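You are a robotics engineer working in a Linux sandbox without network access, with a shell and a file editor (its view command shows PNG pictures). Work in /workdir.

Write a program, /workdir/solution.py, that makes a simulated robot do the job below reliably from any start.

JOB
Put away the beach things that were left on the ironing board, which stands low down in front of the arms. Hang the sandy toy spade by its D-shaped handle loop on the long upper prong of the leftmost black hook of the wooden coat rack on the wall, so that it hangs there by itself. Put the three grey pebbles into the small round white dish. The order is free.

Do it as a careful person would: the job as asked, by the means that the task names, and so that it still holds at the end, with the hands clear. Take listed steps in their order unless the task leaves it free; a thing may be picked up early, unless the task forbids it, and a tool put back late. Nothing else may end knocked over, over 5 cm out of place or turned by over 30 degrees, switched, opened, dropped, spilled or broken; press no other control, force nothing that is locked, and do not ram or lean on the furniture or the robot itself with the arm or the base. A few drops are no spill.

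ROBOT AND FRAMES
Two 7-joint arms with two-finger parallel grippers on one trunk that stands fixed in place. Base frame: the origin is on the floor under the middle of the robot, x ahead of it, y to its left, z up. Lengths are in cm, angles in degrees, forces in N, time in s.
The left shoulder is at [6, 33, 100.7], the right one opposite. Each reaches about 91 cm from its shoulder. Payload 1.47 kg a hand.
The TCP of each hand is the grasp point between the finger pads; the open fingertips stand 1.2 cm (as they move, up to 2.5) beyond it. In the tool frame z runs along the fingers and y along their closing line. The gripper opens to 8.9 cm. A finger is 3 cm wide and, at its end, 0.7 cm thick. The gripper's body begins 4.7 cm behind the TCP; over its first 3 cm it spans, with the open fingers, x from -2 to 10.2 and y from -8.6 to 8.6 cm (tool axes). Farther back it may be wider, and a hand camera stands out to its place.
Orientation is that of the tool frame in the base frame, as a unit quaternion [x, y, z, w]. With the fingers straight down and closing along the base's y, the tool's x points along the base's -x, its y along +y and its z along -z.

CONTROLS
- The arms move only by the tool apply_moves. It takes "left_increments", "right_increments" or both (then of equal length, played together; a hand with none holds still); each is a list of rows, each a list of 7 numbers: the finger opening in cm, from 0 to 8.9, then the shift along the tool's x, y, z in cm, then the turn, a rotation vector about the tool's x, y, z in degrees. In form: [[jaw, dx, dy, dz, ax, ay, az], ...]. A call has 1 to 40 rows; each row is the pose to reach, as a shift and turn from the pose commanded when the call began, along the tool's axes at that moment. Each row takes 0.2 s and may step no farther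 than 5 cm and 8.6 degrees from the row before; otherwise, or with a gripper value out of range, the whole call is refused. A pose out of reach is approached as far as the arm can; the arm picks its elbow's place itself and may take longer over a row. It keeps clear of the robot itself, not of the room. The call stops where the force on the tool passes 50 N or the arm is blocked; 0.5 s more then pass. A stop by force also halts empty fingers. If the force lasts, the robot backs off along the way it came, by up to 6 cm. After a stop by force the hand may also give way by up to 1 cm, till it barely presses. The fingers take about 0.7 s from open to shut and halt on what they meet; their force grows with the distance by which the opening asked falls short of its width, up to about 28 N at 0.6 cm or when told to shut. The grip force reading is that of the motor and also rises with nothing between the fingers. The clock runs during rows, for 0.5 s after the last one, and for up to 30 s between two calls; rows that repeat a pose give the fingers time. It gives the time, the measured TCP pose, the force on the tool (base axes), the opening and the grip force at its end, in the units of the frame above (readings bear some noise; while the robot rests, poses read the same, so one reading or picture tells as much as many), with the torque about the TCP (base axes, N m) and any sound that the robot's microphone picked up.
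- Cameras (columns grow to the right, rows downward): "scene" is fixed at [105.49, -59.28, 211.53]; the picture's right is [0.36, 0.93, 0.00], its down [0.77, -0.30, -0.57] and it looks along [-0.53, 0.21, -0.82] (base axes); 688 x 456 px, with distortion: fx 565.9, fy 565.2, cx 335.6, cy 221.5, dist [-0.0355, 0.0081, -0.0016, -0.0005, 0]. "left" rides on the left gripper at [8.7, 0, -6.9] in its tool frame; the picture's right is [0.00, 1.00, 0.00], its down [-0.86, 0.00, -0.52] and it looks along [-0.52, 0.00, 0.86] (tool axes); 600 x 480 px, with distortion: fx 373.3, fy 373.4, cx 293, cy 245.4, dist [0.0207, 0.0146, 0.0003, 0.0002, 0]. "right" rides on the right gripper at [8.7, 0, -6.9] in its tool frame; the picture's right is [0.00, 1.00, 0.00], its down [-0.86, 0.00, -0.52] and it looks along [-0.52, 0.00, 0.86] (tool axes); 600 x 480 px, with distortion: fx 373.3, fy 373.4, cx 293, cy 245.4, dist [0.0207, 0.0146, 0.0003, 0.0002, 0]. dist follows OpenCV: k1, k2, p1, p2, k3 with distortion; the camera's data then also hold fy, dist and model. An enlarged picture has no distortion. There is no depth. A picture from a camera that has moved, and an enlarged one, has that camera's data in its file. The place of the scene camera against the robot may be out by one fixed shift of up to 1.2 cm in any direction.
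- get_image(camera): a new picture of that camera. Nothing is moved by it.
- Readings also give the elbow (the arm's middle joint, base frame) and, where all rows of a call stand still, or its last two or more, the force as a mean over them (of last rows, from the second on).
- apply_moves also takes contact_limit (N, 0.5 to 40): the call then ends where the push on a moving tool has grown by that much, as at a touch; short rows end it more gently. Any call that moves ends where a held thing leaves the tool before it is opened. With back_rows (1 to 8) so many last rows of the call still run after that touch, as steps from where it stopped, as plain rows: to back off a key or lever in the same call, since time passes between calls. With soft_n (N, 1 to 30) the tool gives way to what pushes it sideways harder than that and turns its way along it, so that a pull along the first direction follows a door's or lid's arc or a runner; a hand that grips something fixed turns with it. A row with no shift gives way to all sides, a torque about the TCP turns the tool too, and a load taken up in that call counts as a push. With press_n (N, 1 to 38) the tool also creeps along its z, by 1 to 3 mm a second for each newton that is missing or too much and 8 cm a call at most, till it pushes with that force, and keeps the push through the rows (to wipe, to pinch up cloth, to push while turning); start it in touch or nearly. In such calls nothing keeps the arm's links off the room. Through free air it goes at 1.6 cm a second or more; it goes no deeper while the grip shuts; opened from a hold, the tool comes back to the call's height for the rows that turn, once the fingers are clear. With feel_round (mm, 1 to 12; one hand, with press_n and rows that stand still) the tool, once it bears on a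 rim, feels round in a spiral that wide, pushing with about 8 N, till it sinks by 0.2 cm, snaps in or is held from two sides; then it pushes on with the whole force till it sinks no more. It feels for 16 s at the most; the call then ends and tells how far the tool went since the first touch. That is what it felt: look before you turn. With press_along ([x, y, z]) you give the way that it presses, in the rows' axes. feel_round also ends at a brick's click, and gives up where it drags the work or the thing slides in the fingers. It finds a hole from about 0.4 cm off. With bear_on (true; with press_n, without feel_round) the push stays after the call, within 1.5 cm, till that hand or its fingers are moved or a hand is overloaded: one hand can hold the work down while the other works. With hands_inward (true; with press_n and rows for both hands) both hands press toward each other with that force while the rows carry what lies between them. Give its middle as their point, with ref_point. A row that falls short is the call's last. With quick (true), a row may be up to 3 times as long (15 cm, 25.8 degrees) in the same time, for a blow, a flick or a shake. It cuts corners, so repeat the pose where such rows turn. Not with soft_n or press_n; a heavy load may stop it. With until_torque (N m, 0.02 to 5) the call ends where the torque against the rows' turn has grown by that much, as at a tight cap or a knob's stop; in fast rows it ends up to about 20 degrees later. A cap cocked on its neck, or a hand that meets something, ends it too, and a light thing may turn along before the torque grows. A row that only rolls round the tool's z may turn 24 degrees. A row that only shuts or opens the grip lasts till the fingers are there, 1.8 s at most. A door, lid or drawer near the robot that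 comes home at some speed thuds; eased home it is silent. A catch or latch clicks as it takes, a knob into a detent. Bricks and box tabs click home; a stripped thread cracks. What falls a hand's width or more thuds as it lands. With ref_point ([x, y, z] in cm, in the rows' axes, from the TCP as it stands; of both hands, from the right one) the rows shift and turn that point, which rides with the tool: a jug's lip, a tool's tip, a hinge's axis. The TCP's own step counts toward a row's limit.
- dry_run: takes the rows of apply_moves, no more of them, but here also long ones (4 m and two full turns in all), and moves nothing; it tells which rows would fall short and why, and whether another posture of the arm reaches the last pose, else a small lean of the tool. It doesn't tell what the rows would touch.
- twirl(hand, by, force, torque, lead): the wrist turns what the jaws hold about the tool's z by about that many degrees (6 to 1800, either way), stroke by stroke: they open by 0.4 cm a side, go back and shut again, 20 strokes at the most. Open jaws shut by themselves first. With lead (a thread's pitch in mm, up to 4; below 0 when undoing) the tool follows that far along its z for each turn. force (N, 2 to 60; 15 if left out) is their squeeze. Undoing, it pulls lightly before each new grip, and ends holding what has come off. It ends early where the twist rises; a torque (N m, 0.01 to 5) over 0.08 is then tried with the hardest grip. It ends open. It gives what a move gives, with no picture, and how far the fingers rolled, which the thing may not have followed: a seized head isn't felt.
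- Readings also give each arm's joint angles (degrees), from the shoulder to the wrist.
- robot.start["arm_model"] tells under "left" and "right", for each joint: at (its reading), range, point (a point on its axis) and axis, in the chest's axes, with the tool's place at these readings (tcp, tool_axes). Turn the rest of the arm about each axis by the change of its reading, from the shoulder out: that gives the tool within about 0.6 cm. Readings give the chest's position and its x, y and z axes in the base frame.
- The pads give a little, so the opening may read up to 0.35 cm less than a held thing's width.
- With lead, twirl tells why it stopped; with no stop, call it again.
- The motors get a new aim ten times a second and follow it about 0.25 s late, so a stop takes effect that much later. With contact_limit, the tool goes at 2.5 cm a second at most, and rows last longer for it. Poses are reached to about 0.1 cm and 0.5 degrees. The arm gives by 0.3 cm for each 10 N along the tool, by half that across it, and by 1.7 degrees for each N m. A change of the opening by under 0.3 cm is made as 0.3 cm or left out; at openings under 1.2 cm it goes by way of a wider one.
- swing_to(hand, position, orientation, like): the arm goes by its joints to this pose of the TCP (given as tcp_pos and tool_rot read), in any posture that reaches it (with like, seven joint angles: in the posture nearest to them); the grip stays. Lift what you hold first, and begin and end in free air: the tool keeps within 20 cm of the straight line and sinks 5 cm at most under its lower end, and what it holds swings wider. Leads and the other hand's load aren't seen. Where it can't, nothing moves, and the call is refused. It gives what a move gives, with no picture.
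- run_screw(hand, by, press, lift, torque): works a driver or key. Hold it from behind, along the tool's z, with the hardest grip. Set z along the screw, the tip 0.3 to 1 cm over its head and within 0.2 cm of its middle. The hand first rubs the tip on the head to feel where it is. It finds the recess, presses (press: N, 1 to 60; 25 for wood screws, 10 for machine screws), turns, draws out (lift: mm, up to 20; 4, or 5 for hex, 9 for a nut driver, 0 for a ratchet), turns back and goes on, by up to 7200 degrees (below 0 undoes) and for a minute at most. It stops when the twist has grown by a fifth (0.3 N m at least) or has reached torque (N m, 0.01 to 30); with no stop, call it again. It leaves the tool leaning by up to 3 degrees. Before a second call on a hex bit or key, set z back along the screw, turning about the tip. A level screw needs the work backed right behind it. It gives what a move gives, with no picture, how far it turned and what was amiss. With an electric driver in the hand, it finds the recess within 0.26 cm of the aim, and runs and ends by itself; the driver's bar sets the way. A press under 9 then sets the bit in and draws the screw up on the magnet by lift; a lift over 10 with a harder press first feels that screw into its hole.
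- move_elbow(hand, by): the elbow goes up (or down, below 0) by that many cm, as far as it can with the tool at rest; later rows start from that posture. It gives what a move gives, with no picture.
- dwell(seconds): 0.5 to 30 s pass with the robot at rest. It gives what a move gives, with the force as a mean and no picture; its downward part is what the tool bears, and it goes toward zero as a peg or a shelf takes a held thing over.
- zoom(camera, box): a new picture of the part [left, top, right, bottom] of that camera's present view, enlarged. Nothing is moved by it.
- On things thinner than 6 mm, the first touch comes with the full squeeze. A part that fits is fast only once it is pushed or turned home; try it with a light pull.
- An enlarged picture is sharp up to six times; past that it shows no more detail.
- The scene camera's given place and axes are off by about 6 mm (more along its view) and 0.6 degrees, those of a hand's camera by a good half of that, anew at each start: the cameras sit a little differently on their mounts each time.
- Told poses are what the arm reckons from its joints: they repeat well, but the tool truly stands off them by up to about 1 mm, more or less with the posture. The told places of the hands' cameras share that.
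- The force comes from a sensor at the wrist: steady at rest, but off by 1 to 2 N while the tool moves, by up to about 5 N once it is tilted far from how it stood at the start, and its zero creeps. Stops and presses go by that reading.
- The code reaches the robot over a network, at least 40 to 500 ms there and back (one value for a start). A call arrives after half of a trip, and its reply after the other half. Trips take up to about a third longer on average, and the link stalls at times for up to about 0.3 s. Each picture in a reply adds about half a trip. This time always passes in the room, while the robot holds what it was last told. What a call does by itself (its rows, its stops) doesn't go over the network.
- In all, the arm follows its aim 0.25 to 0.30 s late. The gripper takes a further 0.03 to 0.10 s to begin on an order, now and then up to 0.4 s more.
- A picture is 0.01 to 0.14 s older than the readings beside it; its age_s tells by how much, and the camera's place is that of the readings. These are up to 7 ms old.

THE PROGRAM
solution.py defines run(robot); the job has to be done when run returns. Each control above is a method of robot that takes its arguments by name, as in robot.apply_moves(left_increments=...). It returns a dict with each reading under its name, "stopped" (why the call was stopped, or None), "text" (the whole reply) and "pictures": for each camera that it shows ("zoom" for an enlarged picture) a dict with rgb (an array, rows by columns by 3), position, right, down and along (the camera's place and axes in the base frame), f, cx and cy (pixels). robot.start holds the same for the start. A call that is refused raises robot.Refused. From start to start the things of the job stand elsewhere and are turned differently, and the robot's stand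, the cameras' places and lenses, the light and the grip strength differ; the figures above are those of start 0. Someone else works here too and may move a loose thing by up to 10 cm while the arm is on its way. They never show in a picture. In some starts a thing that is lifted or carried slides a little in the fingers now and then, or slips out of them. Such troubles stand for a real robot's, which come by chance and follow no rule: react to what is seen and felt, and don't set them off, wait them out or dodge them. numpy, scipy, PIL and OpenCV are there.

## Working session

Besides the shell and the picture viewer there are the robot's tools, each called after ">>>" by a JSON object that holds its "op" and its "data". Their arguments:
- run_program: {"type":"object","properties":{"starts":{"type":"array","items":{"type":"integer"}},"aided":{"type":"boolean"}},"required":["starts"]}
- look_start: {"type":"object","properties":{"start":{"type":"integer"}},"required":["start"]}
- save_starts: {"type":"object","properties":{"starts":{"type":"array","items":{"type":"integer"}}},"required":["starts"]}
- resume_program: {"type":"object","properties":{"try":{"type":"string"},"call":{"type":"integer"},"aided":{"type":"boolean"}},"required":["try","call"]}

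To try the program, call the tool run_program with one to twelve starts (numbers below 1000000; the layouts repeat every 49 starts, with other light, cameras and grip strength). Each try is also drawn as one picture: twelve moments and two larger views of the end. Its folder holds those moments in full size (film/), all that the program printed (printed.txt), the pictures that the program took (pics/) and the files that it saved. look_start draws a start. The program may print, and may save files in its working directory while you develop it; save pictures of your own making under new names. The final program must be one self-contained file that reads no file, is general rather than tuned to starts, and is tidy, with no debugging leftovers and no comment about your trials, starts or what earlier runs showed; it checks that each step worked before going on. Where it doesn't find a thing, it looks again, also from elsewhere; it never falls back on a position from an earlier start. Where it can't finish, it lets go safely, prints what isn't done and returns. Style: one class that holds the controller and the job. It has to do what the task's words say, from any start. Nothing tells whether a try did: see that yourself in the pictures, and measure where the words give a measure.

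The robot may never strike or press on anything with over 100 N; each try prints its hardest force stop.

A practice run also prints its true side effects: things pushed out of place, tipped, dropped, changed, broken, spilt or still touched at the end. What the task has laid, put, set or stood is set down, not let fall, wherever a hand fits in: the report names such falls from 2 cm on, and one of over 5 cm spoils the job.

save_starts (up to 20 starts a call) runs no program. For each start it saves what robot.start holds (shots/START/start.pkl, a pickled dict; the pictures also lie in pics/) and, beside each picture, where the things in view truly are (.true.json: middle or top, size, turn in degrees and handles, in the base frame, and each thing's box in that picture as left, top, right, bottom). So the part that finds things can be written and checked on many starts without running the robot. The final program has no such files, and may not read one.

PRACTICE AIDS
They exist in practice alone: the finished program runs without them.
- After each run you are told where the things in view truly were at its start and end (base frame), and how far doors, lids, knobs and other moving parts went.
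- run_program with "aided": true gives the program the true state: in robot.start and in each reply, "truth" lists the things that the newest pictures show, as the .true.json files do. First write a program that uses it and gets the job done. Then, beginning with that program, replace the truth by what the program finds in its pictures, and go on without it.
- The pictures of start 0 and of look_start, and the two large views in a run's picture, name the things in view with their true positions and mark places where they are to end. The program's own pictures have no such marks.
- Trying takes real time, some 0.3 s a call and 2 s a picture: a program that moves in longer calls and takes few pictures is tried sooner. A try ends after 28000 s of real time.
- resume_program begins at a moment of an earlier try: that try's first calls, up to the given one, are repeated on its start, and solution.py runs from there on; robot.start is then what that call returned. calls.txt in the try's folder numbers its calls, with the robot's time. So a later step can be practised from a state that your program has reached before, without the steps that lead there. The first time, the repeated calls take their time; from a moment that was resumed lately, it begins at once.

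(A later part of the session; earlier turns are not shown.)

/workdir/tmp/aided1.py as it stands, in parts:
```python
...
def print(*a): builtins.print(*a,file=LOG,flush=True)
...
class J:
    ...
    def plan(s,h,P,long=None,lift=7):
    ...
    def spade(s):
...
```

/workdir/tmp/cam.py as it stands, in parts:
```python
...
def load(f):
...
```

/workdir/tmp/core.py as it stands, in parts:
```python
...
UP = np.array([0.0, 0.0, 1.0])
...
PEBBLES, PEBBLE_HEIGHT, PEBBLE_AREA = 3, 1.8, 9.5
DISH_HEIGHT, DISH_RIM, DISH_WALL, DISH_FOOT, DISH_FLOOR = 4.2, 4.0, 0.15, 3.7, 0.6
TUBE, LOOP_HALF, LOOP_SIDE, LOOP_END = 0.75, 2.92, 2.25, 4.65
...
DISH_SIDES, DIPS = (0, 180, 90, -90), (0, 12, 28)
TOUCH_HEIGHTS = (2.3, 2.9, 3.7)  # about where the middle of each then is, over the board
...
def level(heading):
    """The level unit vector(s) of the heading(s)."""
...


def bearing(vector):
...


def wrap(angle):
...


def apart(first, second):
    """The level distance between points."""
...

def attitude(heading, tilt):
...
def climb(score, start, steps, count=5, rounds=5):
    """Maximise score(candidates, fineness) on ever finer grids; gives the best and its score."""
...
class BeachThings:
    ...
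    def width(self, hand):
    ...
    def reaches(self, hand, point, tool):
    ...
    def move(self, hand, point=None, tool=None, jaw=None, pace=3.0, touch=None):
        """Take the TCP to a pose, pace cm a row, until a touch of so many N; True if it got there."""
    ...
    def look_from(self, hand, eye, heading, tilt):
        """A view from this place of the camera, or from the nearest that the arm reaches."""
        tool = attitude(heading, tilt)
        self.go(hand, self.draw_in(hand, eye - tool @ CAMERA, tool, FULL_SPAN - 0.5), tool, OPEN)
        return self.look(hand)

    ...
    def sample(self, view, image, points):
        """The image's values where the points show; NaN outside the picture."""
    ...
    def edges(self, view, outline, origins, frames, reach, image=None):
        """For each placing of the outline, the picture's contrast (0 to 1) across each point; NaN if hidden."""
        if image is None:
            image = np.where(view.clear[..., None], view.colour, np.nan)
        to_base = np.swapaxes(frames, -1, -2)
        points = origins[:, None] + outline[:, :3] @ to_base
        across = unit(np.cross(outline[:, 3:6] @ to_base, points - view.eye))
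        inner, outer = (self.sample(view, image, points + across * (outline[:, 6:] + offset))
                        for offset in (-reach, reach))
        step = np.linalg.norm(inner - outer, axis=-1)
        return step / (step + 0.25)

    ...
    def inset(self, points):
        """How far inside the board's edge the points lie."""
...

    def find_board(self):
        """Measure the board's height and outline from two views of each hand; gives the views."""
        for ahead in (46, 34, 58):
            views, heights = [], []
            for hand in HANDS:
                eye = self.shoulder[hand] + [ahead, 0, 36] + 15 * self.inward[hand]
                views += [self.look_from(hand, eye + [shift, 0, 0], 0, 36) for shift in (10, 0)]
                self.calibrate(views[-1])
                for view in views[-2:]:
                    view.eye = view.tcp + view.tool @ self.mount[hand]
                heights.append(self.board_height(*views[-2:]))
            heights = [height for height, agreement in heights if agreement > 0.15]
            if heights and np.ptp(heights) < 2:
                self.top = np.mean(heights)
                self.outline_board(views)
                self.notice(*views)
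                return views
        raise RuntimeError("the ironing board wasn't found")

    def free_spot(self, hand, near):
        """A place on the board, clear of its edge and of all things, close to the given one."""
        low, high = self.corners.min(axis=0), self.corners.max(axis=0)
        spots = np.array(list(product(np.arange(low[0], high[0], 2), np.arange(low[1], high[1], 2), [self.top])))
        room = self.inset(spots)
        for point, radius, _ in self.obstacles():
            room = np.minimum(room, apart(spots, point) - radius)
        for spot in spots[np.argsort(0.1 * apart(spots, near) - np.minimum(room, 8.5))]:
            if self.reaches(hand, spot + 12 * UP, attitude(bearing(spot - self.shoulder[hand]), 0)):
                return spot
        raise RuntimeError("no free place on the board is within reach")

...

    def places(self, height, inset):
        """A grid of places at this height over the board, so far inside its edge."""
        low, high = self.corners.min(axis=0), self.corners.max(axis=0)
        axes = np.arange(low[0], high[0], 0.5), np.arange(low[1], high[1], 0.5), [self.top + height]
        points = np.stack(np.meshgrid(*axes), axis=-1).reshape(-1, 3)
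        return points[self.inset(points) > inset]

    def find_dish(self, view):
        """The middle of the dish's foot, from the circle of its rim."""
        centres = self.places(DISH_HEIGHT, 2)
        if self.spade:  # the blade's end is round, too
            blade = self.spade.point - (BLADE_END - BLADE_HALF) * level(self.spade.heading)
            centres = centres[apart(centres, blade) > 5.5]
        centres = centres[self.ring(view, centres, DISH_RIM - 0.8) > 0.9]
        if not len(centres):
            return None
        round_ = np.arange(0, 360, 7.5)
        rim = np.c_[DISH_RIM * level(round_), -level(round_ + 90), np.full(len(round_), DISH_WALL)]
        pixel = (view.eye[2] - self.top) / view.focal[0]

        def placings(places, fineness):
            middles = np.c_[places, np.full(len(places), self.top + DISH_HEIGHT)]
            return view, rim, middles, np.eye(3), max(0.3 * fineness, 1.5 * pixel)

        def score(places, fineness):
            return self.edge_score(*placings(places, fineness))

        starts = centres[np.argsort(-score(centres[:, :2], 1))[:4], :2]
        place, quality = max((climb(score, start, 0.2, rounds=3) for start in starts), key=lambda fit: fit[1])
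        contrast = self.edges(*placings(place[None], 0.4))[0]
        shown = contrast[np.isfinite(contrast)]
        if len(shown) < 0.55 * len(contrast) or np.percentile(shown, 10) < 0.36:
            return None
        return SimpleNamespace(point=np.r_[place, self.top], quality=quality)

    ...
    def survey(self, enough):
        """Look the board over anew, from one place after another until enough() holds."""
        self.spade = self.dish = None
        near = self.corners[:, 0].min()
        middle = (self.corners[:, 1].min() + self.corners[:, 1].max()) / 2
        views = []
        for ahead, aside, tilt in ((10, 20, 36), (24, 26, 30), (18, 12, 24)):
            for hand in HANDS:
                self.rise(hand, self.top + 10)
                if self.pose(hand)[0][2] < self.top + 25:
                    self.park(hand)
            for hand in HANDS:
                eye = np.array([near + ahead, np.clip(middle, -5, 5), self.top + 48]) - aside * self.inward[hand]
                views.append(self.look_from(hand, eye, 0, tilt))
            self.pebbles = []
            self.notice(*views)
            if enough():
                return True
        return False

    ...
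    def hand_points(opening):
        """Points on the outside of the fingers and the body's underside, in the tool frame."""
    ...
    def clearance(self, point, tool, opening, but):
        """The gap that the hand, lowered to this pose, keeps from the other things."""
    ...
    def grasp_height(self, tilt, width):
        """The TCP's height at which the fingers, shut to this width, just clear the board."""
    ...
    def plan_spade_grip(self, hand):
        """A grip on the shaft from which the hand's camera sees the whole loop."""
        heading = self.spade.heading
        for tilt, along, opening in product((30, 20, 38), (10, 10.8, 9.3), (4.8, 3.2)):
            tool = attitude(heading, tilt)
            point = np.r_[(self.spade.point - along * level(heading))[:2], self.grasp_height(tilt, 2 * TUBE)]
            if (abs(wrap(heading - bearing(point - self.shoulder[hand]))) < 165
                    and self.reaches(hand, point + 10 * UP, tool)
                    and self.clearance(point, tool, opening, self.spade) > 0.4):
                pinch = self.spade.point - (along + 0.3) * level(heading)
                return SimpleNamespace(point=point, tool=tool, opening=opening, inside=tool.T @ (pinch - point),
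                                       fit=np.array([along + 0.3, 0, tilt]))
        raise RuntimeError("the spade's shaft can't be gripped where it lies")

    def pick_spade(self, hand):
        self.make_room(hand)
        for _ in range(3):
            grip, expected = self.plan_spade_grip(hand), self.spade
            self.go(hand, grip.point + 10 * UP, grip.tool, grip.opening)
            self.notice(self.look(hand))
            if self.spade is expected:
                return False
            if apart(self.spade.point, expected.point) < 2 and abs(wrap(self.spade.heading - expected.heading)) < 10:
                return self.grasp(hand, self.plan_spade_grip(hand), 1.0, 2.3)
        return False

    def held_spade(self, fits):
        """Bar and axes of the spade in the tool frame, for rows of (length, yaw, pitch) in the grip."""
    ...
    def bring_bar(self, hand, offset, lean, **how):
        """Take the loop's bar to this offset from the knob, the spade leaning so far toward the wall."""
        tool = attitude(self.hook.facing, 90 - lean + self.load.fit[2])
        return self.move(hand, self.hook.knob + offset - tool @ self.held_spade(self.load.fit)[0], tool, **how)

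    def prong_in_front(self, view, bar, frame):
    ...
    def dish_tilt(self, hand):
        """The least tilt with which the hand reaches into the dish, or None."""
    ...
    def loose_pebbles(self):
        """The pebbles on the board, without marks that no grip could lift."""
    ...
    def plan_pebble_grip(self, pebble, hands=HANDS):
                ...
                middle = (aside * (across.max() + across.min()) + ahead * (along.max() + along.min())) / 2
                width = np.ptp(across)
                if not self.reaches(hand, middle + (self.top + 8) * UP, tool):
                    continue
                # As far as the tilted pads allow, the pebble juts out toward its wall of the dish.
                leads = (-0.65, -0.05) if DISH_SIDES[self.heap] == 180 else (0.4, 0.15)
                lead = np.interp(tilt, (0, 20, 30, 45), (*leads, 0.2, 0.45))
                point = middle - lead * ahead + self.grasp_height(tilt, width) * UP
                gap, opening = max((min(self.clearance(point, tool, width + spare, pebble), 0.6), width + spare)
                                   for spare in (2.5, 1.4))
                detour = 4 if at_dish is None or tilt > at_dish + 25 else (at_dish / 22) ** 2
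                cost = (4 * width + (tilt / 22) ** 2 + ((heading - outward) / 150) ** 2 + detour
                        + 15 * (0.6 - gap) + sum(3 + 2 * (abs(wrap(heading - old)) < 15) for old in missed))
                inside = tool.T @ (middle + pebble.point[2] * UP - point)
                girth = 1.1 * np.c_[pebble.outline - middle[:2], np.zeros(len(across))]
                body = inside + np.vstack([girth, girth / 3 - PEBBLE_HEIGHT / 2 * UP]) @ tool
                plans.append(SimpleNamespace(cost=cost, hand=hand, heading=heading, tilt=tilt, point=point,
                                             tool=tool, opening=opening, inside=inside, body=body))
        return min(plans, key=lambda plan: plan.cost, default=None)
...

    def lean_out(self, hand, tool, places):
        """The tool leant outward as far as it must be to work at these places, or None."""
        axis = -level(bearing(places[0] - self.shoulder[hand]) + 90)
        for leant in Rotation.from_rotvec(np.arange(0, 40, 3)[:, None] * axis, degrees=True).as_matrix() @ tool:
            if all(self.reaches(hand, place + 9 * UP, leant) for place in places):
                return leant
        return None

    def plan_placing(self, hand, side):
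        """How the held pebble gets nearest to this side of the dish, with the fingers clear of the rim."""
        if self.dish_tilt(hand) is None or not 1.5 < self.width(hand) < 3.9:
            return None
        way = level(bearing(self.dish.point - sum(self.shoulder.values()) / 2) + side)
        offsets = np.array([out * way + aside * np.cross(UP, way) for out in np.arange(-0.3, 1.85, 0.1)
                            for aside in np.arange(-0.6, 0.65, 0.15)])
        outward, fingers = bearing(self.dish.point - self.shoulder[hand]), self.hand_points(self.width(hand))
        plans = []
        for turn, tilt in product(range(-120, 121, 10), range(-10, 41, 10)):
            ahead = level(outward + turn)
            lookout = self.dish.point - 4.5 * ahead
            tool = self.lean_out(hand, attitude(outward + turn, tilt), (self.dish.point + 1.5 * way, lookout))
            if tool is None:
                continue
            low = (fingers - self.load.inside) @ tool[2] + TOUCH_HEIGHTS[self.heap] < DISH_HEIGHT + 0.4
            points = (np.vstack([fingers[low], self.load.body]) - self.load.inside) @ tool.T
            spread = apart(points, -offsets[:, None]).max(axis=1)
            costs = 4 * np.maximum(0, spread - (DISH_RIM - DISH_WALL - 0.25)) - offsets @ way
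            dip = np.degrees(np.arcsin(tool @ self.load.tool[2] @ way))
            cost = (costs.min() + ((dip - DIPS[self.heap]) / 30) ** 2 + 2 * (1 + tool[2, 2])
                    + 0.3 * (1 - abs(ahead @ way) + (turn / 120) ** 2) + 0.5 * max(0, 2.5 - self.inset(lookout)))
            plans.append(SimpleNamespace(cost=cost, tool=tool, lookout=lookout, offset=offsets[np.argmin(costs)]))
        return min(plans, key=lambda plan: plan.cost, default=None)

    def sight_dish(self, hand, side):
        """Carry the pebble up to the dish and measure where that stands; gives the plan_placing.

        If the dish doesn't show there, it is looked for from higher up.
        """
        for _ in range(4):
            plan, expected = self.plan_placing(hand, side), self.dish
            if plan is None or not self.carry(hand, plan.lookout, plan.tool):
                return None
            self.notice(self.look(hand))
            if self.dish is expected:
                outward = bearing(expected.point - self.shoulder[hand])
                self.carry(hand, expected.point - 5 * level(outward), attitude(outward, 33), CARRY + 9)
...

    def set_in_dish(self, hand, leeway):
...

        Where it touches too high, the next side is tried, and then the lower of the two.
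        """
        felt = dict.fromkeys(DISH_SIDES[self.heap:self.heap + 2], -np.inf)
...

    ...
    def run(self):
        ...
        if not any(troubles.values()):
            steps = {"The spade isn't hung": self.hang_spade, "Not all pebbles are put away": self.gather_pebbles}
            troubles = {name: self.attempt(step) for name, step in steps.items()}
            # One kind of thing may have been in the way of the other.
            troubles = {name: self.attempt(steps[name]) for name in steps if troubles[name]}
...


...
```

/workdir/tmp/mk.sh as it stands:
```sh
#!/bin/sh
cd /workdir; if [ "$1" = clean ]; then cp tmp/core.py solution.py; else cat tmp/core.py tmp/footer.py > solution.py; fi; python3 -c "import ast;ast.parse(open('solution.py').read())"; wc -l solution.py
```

```bash
cd /workdir && python3 - <<'E'
s=open('tmp/core.py').read()
def rep(a,b,n=1):
    global s
    assert s.count(a)==n,(a,s.count(a)); s=s.replace(a,b)
rep('''"""For each placing of the outline, the picture's contrast (0 to 1) across each point; NaN if hidden."""''',
    '''"""For each placing of the outline, the contrast (0 to 1) across each point; NaN if hidden."""''')
rep('''        low, high = self.corners.min(axis=0), self.corners.max(axis=0)
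        spots = np.array(list(product(np.arange(low[0], high[0], 2), np.arange(low[1], high[1], 2), [self.top])))
''','''        spots = self.places(0, 0, 2)
''')
rep('''    def places(self, height, inset):
        """A grid of places at this height over the board, so far inside its edge."""
        low, high = self.corners.min(axis=0), self.corners.max(axis=0)
        axes = np.arange(low[0], high[0], 0.5), np.arange(low[1], high[1], 0.5), [self.top + height]
        points = np.stack(np.meshgrid(*axes), axis=-1).reshape(-1, 3)
        return points[self.inset(points) > inset]

''','')
rep('''    def find_board(self):''','''    def places(self, height, inset, step=0.5):
        """A grid of places at this height over the board, so far inside its edge."""
        low, high = self.corners.min(axis=0), self.corners.max(axis=0)
        axes = np.arange(low[0], high[0], step), np.arange(low[1], high[1], step), [self.top + height]
        points = np.stack(np.meshgrid(*axes), axis=-1).reshape(-1, 3)
        return points[self.inset(points) > inset]

    def find_board(self):''')
rep('''        place, quality = max((climb(score, start, 0.2, rounds=3) for start in starts), key=lambda fit: fit[1])
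''','''        fits = [climb(score, start, 0.2, rounds=3) for start in starts]
        place, quality = max(fits, key=lambda fit: fit[1])
''')
rep('''        middle = (self.corners[:, 1].min() + self.corners[:, 1].max()) / 2
''','''        middle = np.clip((self.corners[:, 1].min() + self.corners[:, 1].max()) / 2, -5, 5)
''')
rep('''near + ahead, np.clip(middle, -5, 5), self.top + 48''','''near + ahead, middle, self.top + 48''')
rep('''            tool = attitude(heading, tilt)
            point = np.r_[(self.spade.point - along * level(heading))[:2], self.grasp_height(tilt, 2 * TUBE)]
''','''            tool, shaft = attitude(heading, tilt), self.spade.point - along * level(heading)
            point = np.r_[shaft[:2], self.grasp_height(tilt, 2 * TUBE)]
''')
rep('''                pinch = self.spade.point - (along + 0.3) * level(heading)
                return SimpleNamespace(point=point, tool=tool, opening=opening, inside=tool.T @ (pinch - point),
''','''                inside = tool.T @ (shaft - 0.3 * level(heading) - point)
                return SimpleNamespace(point=point, tool=tool, opening=opening, inside=inside,
''')
rep('''            if apart(self.spade.point, expected.point) < 2 and abs(wrap(self.spade.heading - expected.heading)) < 10:
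''','''            turned = abs(wrap(self.spade.heading - expected.heading))
            if apart(self.spade.point, expected.point) < 2 and turned < 10:
''')
rep('''        return self.move(hand, self.hook.knob + offset - tool @ self.held_spade(self.load.fit)[0], tool, **how)
''','''        bar, _ = self.held_spade(self.load.fit)
        return self.move(hand, self.hook.knob + offset - tool @ bar, tool, **how)
''')
rep('''                gap, opening = max((min(self.clearance(point, tool, width + spare, pebble), 0.6), width + spare)
                                   for spare in (2.5, 1.4))
''','''                gap, opening = max((min(self.clearance(point, tool, opening, pebble), 0.6), opening)
                                   for opening in (width + 2.5, width + 1.4))
''')
a=s.index('    def lean_out(self'); b=s.index('    def sight_dish(self')
s=s[:a]+'''    def lean_out(self, hand, tool, places):
        """The tool leant outward as far as it must be to work at these places, or None."""
        axis = -level(bearing(places[0] - self.shoulder[hand]) + 90)
        leans = Rotation.from_rotvec(np.arange(0, 40, 3)[:, None] * axis, degrees=True)
        for leant in leans.as_matrix() @ tool:
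            if all(self.reaches(hand, place + 9 * UP, leant) for place in places):
                return leant
        return None

    def dish_offset(self, hand, tool, way):
        """The offset farthest this way at which pebble and fingers go down past the rim, and its cost."""
        fingers = (self.hand_points(self.width(hand)) - self.load.inside) @ tool.T
        low = fingers[:, 2] + TOUCH_HEIGHTS[self.heap] < DISH_HEIGHT + 0.4
        points = np.vstack([fingers[low], (self.load.body - self.load.inside) @ tool.T])
        steps = np.array(list(product(np.arange(-0.3, 1.85, 0.1), np.arange(-0.6, 0.65, 0.15))))
        offsets = steps @ [way, np.cross(UP, way)]
        excess = apart(points, -offsets[:, None]).max(axis=1) - (DISH_RIM - DISH_WALL - 0.25)
        costs = 4 * np.maximum(0, excess) - steps[:, 0]
        return offsets[np.argmin(costs)], costs.min()

    def plan_placing(self, hand, side):
        """How the held pebble is best set at this side of the dish; None if this grip won't do."""
        if self.dish_tilt(hand) is None or not 1.5 < self.width(hand) < 3.9:
            return None
        dish = self.dish.point
        way = level(bearing(dish - sum(self.shoulder.values()) / 2) + side)
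        plans = []
        for turn, tilt in product(range(-120, 121, 10), range(-10, 41, 10)):
            heading = bearing(dish - self.shoulder[hand]) + turn
            lookout = dish - 4.5 * level(heading)
            tool = self.lean_out(hand, attitude(heading, tilt), (dish + 1.5 * way, lookout))
            if tool is None:
                continue
            offset, cost = self.dish_offset(hand, tool, way)
            dip = np.degrees(np.arcsin(tool @ self.load.tool[2] @ way))
            cost += ((dip - DIPS[self.heap]) / 30) ** 2 + 0.3 * (1 - abs(level(heading) @ way))
            cost += 2 * (1 + tool[2, 2]) + 0.3 * (turn / 120) ** 2 + 0.5 * max(0, 2.5 - self.inset(lookout))
            plans.append(SimpleNamespace(cost=cost, tool=tool, lookout=lookout, offset=offset))
        return min(plans, key=lambda plan: plan.cost, default=None)

'''+s[b:]
rep('''            steps = {"The spade isn't hung": self.hang_spade, "Not all pebbles are put away": self.gather_pebbles}
''','''            steps = {"The spade isn't hung": self.hang_spade,
                     "Not all pebbles are put away": self.gather_pebbles}
''')
rep('''        Where it touches too high, the next side is tried, and then the lower of the two.
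''','''        Where it touches too high, even with the leeway, the next side is tried, then the lower one.
''')
open('tmp/core.py','w').write(s)
E
awk 'length>108' tmp/core.py; python3 tmp/t11.py | awk 'NR%5==0'; sed -n '/    def lift(self/,/    def release/p;/    def sight_dish/,$p' tmp/core.py
```

```text
(56, 20) (80, 28) 1 l tilt 15 -> head 45 lean 20 roll 0 dip 5 out 1.1 cost -0.82 low -0.97 0.19s
(68, 9) (80, 28) 0 l tilt 15 -> head -1 lean 10 roll 0 dip 5 out 0.8 cost -0.73 low -0.97 0.23s
(76, 10) (61, 0) 2 l tilt 6 -> head 99 lean 22 roll 13 dip 22 out 1.1 cost -0.62 low -1.45 0.17s
(81, 19) (61, 0) 1 l tilt 12 -> head 9 lean 20 roll 0 dip 8 out 1.2 cost -1.05 low -1.00 0.19s
(83.2, 12.2) (61, 0) 0 l tilt 18 -> head -4 lean 32 roll 2 dip -13 out 0.7 cost -0.20 low -1.06 0.24s
(83.2, 12.2) (80, 28) 2 l tilt 18 -> head -55 lean 40 roll 0 dip 20 out 0.9 cost -0.27 low -1.13 0.10s
    def lift(self, hand):
        """Raise the load; from near the board's edge slantwise inward, if nothing stands there."""
        point, tool = self.pose(hand)
        side = max(self.sides, key=lambda side: side @ [*point[:2], 1])
        inward = -np.clip(5.5 - self.inset(point), 0, 3) * np.r_[side[:2], 0]
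        if inward.any() and self.clearance(point + inward, tool, self.load.opening, None) > 0.8:
            self.move(hand, point + inward + 0.8 * CARRY * UP, pace=1.5)
        self.rise(hand, self.load.point[2] + CARRY)

    def release(self, hand, opening):
    def sight_dish(self, hand, side):
        """Carry the pebble up to the dish and measure where that stands; gives the plan_placing.

        If the dish doesn't show there, it is looked for from higher up.
        """
        for _ in range(4):
            plan, expected = self.plan_placing(hand, side), self.dish
            if plan is None or not self.carry(hand, plan.lookout, plan.tool):
                return None
            self.notice(self.look(hand))
            if self.dish is expected:
                outward = bearing(expected.point - self.shoulder[hand])
                self.carry(hand, expected.point - 5 * level(outward), attitude(outward, 33), CARRY + 9)
                self.notice(self.look(hand))
                if self.dish is expected or not self.holds(hand):
                    return None
            elif apart(self.dish.point, expected.point) < 1:
                return plan
        return None

    def set_in_dish(self, hand, leeway):
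        """Lower the held pebble into the dish till it touches, and let go; True if that was done.

        Where it touches too high, even with the leeway, the next side is tried, then the lower one.
        """
        felt = dict.fromkeys(DISH_SIDES[self.heap:self.heap + 2], -np.inf)
        for slack in (0.55, 0.8, 1.1):
            side = min(felt, key=felt.get)
            plan = self.sight_dish(hand, side)
            if plan is None:
                return False
            place = self.dish.point + plan.offset
            if self.carry(hand, place, plan.tool, pace=1.5):
                self.carry(hand, place, plan.tool, -0.1, pace=0.15, touch=2.5)
            middle, underside = self.held_pebble(hand)
            felt[side] = middle[2] - self.top if underside > DISH_FLOOR / 2 else np.inf
            if felt[side] < TOUCH_HEIGHTS[self.heap] + slack + leeway and self.holds(hand):
                self.release(hand, self.width(hand) + 0.6)
                return True
            if not self.carry(hand, place, plan.tool, pace=1.0):
                break
        return False

    def gather_pebbles(self):
        self.misses = []
        for turn in range(6 * PEBBLES):
            self.survey(lambda: self.dish and len(self.loose_pebbles()) + self.put_away >= PEBBLES)
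            if not self.dish:
                raise RuntimeError("the dish wasn't found")
            pebbles = self.loose_pebbles()
            self.heap = max(0, PEBBLES - len(pebbles))
            self.fallen = max(0, min(self.fallen, self.heap - self.put_away))
            if not pebbles:
                if self.put_away + self.fallen >= PEBBLES:
                    return
                break
            choices = [(pebble, grip) for pebble in pebbles if (grip := self.plan_pebble_grip(pebble))]
            if not choices or all(self.dish_tilt(hand) is None for hand in HANDS):
                raise RuntimeError("the dish or a pebble is out of reach")
            pebble, grip = min(choices, key=lambda choice: choice[1].cost)
            if not self.pick_pebble(pebble, grip):
                self.misses.append((pebble.point, grip.heading))
                continue
            if self.set_in_dish(grip.hand, np.interp(turn, (6, 11), (0, 0.9))):
                self.put_away += 1
            elif self.holds(grip.hand):
                self.set_aside(grip.hand)
            elif apart(self.pose(grip.hand)[0], self.dish.point) < 2 * DISH_RIM:
                self.fallen += 1
        known = min(self.put_away + self.fallen, self.heap)
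        raise RuntimeError(f"only {known} of the {PEBBLES} are known to be in the dish")

    # ---------------------------------------------------------------- the job

    def prepare(self):
        for hand in HANDS:
            self.swing_home(hand)
        views = self.find_board()
        self.feel_board("right")
        self.outline_board(views)

    def attempt(self, step):
        """Run a step; if it fails, set down what is held and give the reason."""
        try:
            step()
            return None
        except (RuntimeError, self.robot.Refused) as trouble:
            for hand in filter(self.holds, HANDS):
                with suppress(self.robot.Refused):
                    self.put_back(hand)
            return str(trouble)

    def run(self):
        troubles = {"Nothing is done": self.attempt(self.prepare)}
        if not any(troubles.values()):
            steps = {"The spade isn't hung": self.hang_spade,
                     "Not all pebbles are put away": self.gather_pebbles}
            troubles = {name: self.attempt(step) for name, step in steps.items()}
            # One kind of thing may have been in the way of the other.
            troubles = {name: self.attempt(steps[name]) for name in steps if troubles[name]}
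        for hand in HANDS:
            self.attempt(lambda: self.park(hand))
        lines = [f"{name}: {trouble}." for name, trouble in troubles.items() if trouble]
        print("\n".join(lines) or "The spade hangs on the leftmost hook and the pebbles are in the dish.")


def run(robot):
    BeachThings(robot).run()
```

```bash
cd /workdir && python3 - <<'E'
s=open('tmp/core.py').read()
a='''            self.survey(lambda: self.dish and len(self.loose_pebbles()) + self.put_away >= PEBBLES)
'''
b='''            # Before the board counts as cleared, it is seen from all places.
            self.survey(lambda: self.dish and len(self.loose_pebbles()) >= max(1, PEBBLES - self.put_away))
'''
assert a in s; open('tmp/core.py','w').write(s.replace(a,b))
E
awk 'length>108' tmp/core.py; tmp/mk.sh clean; cp tmp/core.py tmp/core_v6.py; grep -c "log.txt\|open(" solution.py; python3 -c "
import random;random.seed(20261230);r=random.sample(range(3000,999999),24);print(r[:12],[x%49 for x in r[:12]]);print(r[12:],[x%49 for x in r[12:]])"
```

```text
1112 solution.py
0
[772562, 204029, 597219, 897488, 588931, 881020, 730753, 264571, 716434, 175474, 930329, 818580] [28, 42, 7, 4, 0, 0, 16, 20, 5, 5, 15, 35]
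[747540, 482372, 579042, 867682, 206692, 573169, 114279, 239989, 352224, 828553, 586370, 874298] [45, 16, 9, 39, 10, 16, 11, 36, 12, 12, 36, 40]
```

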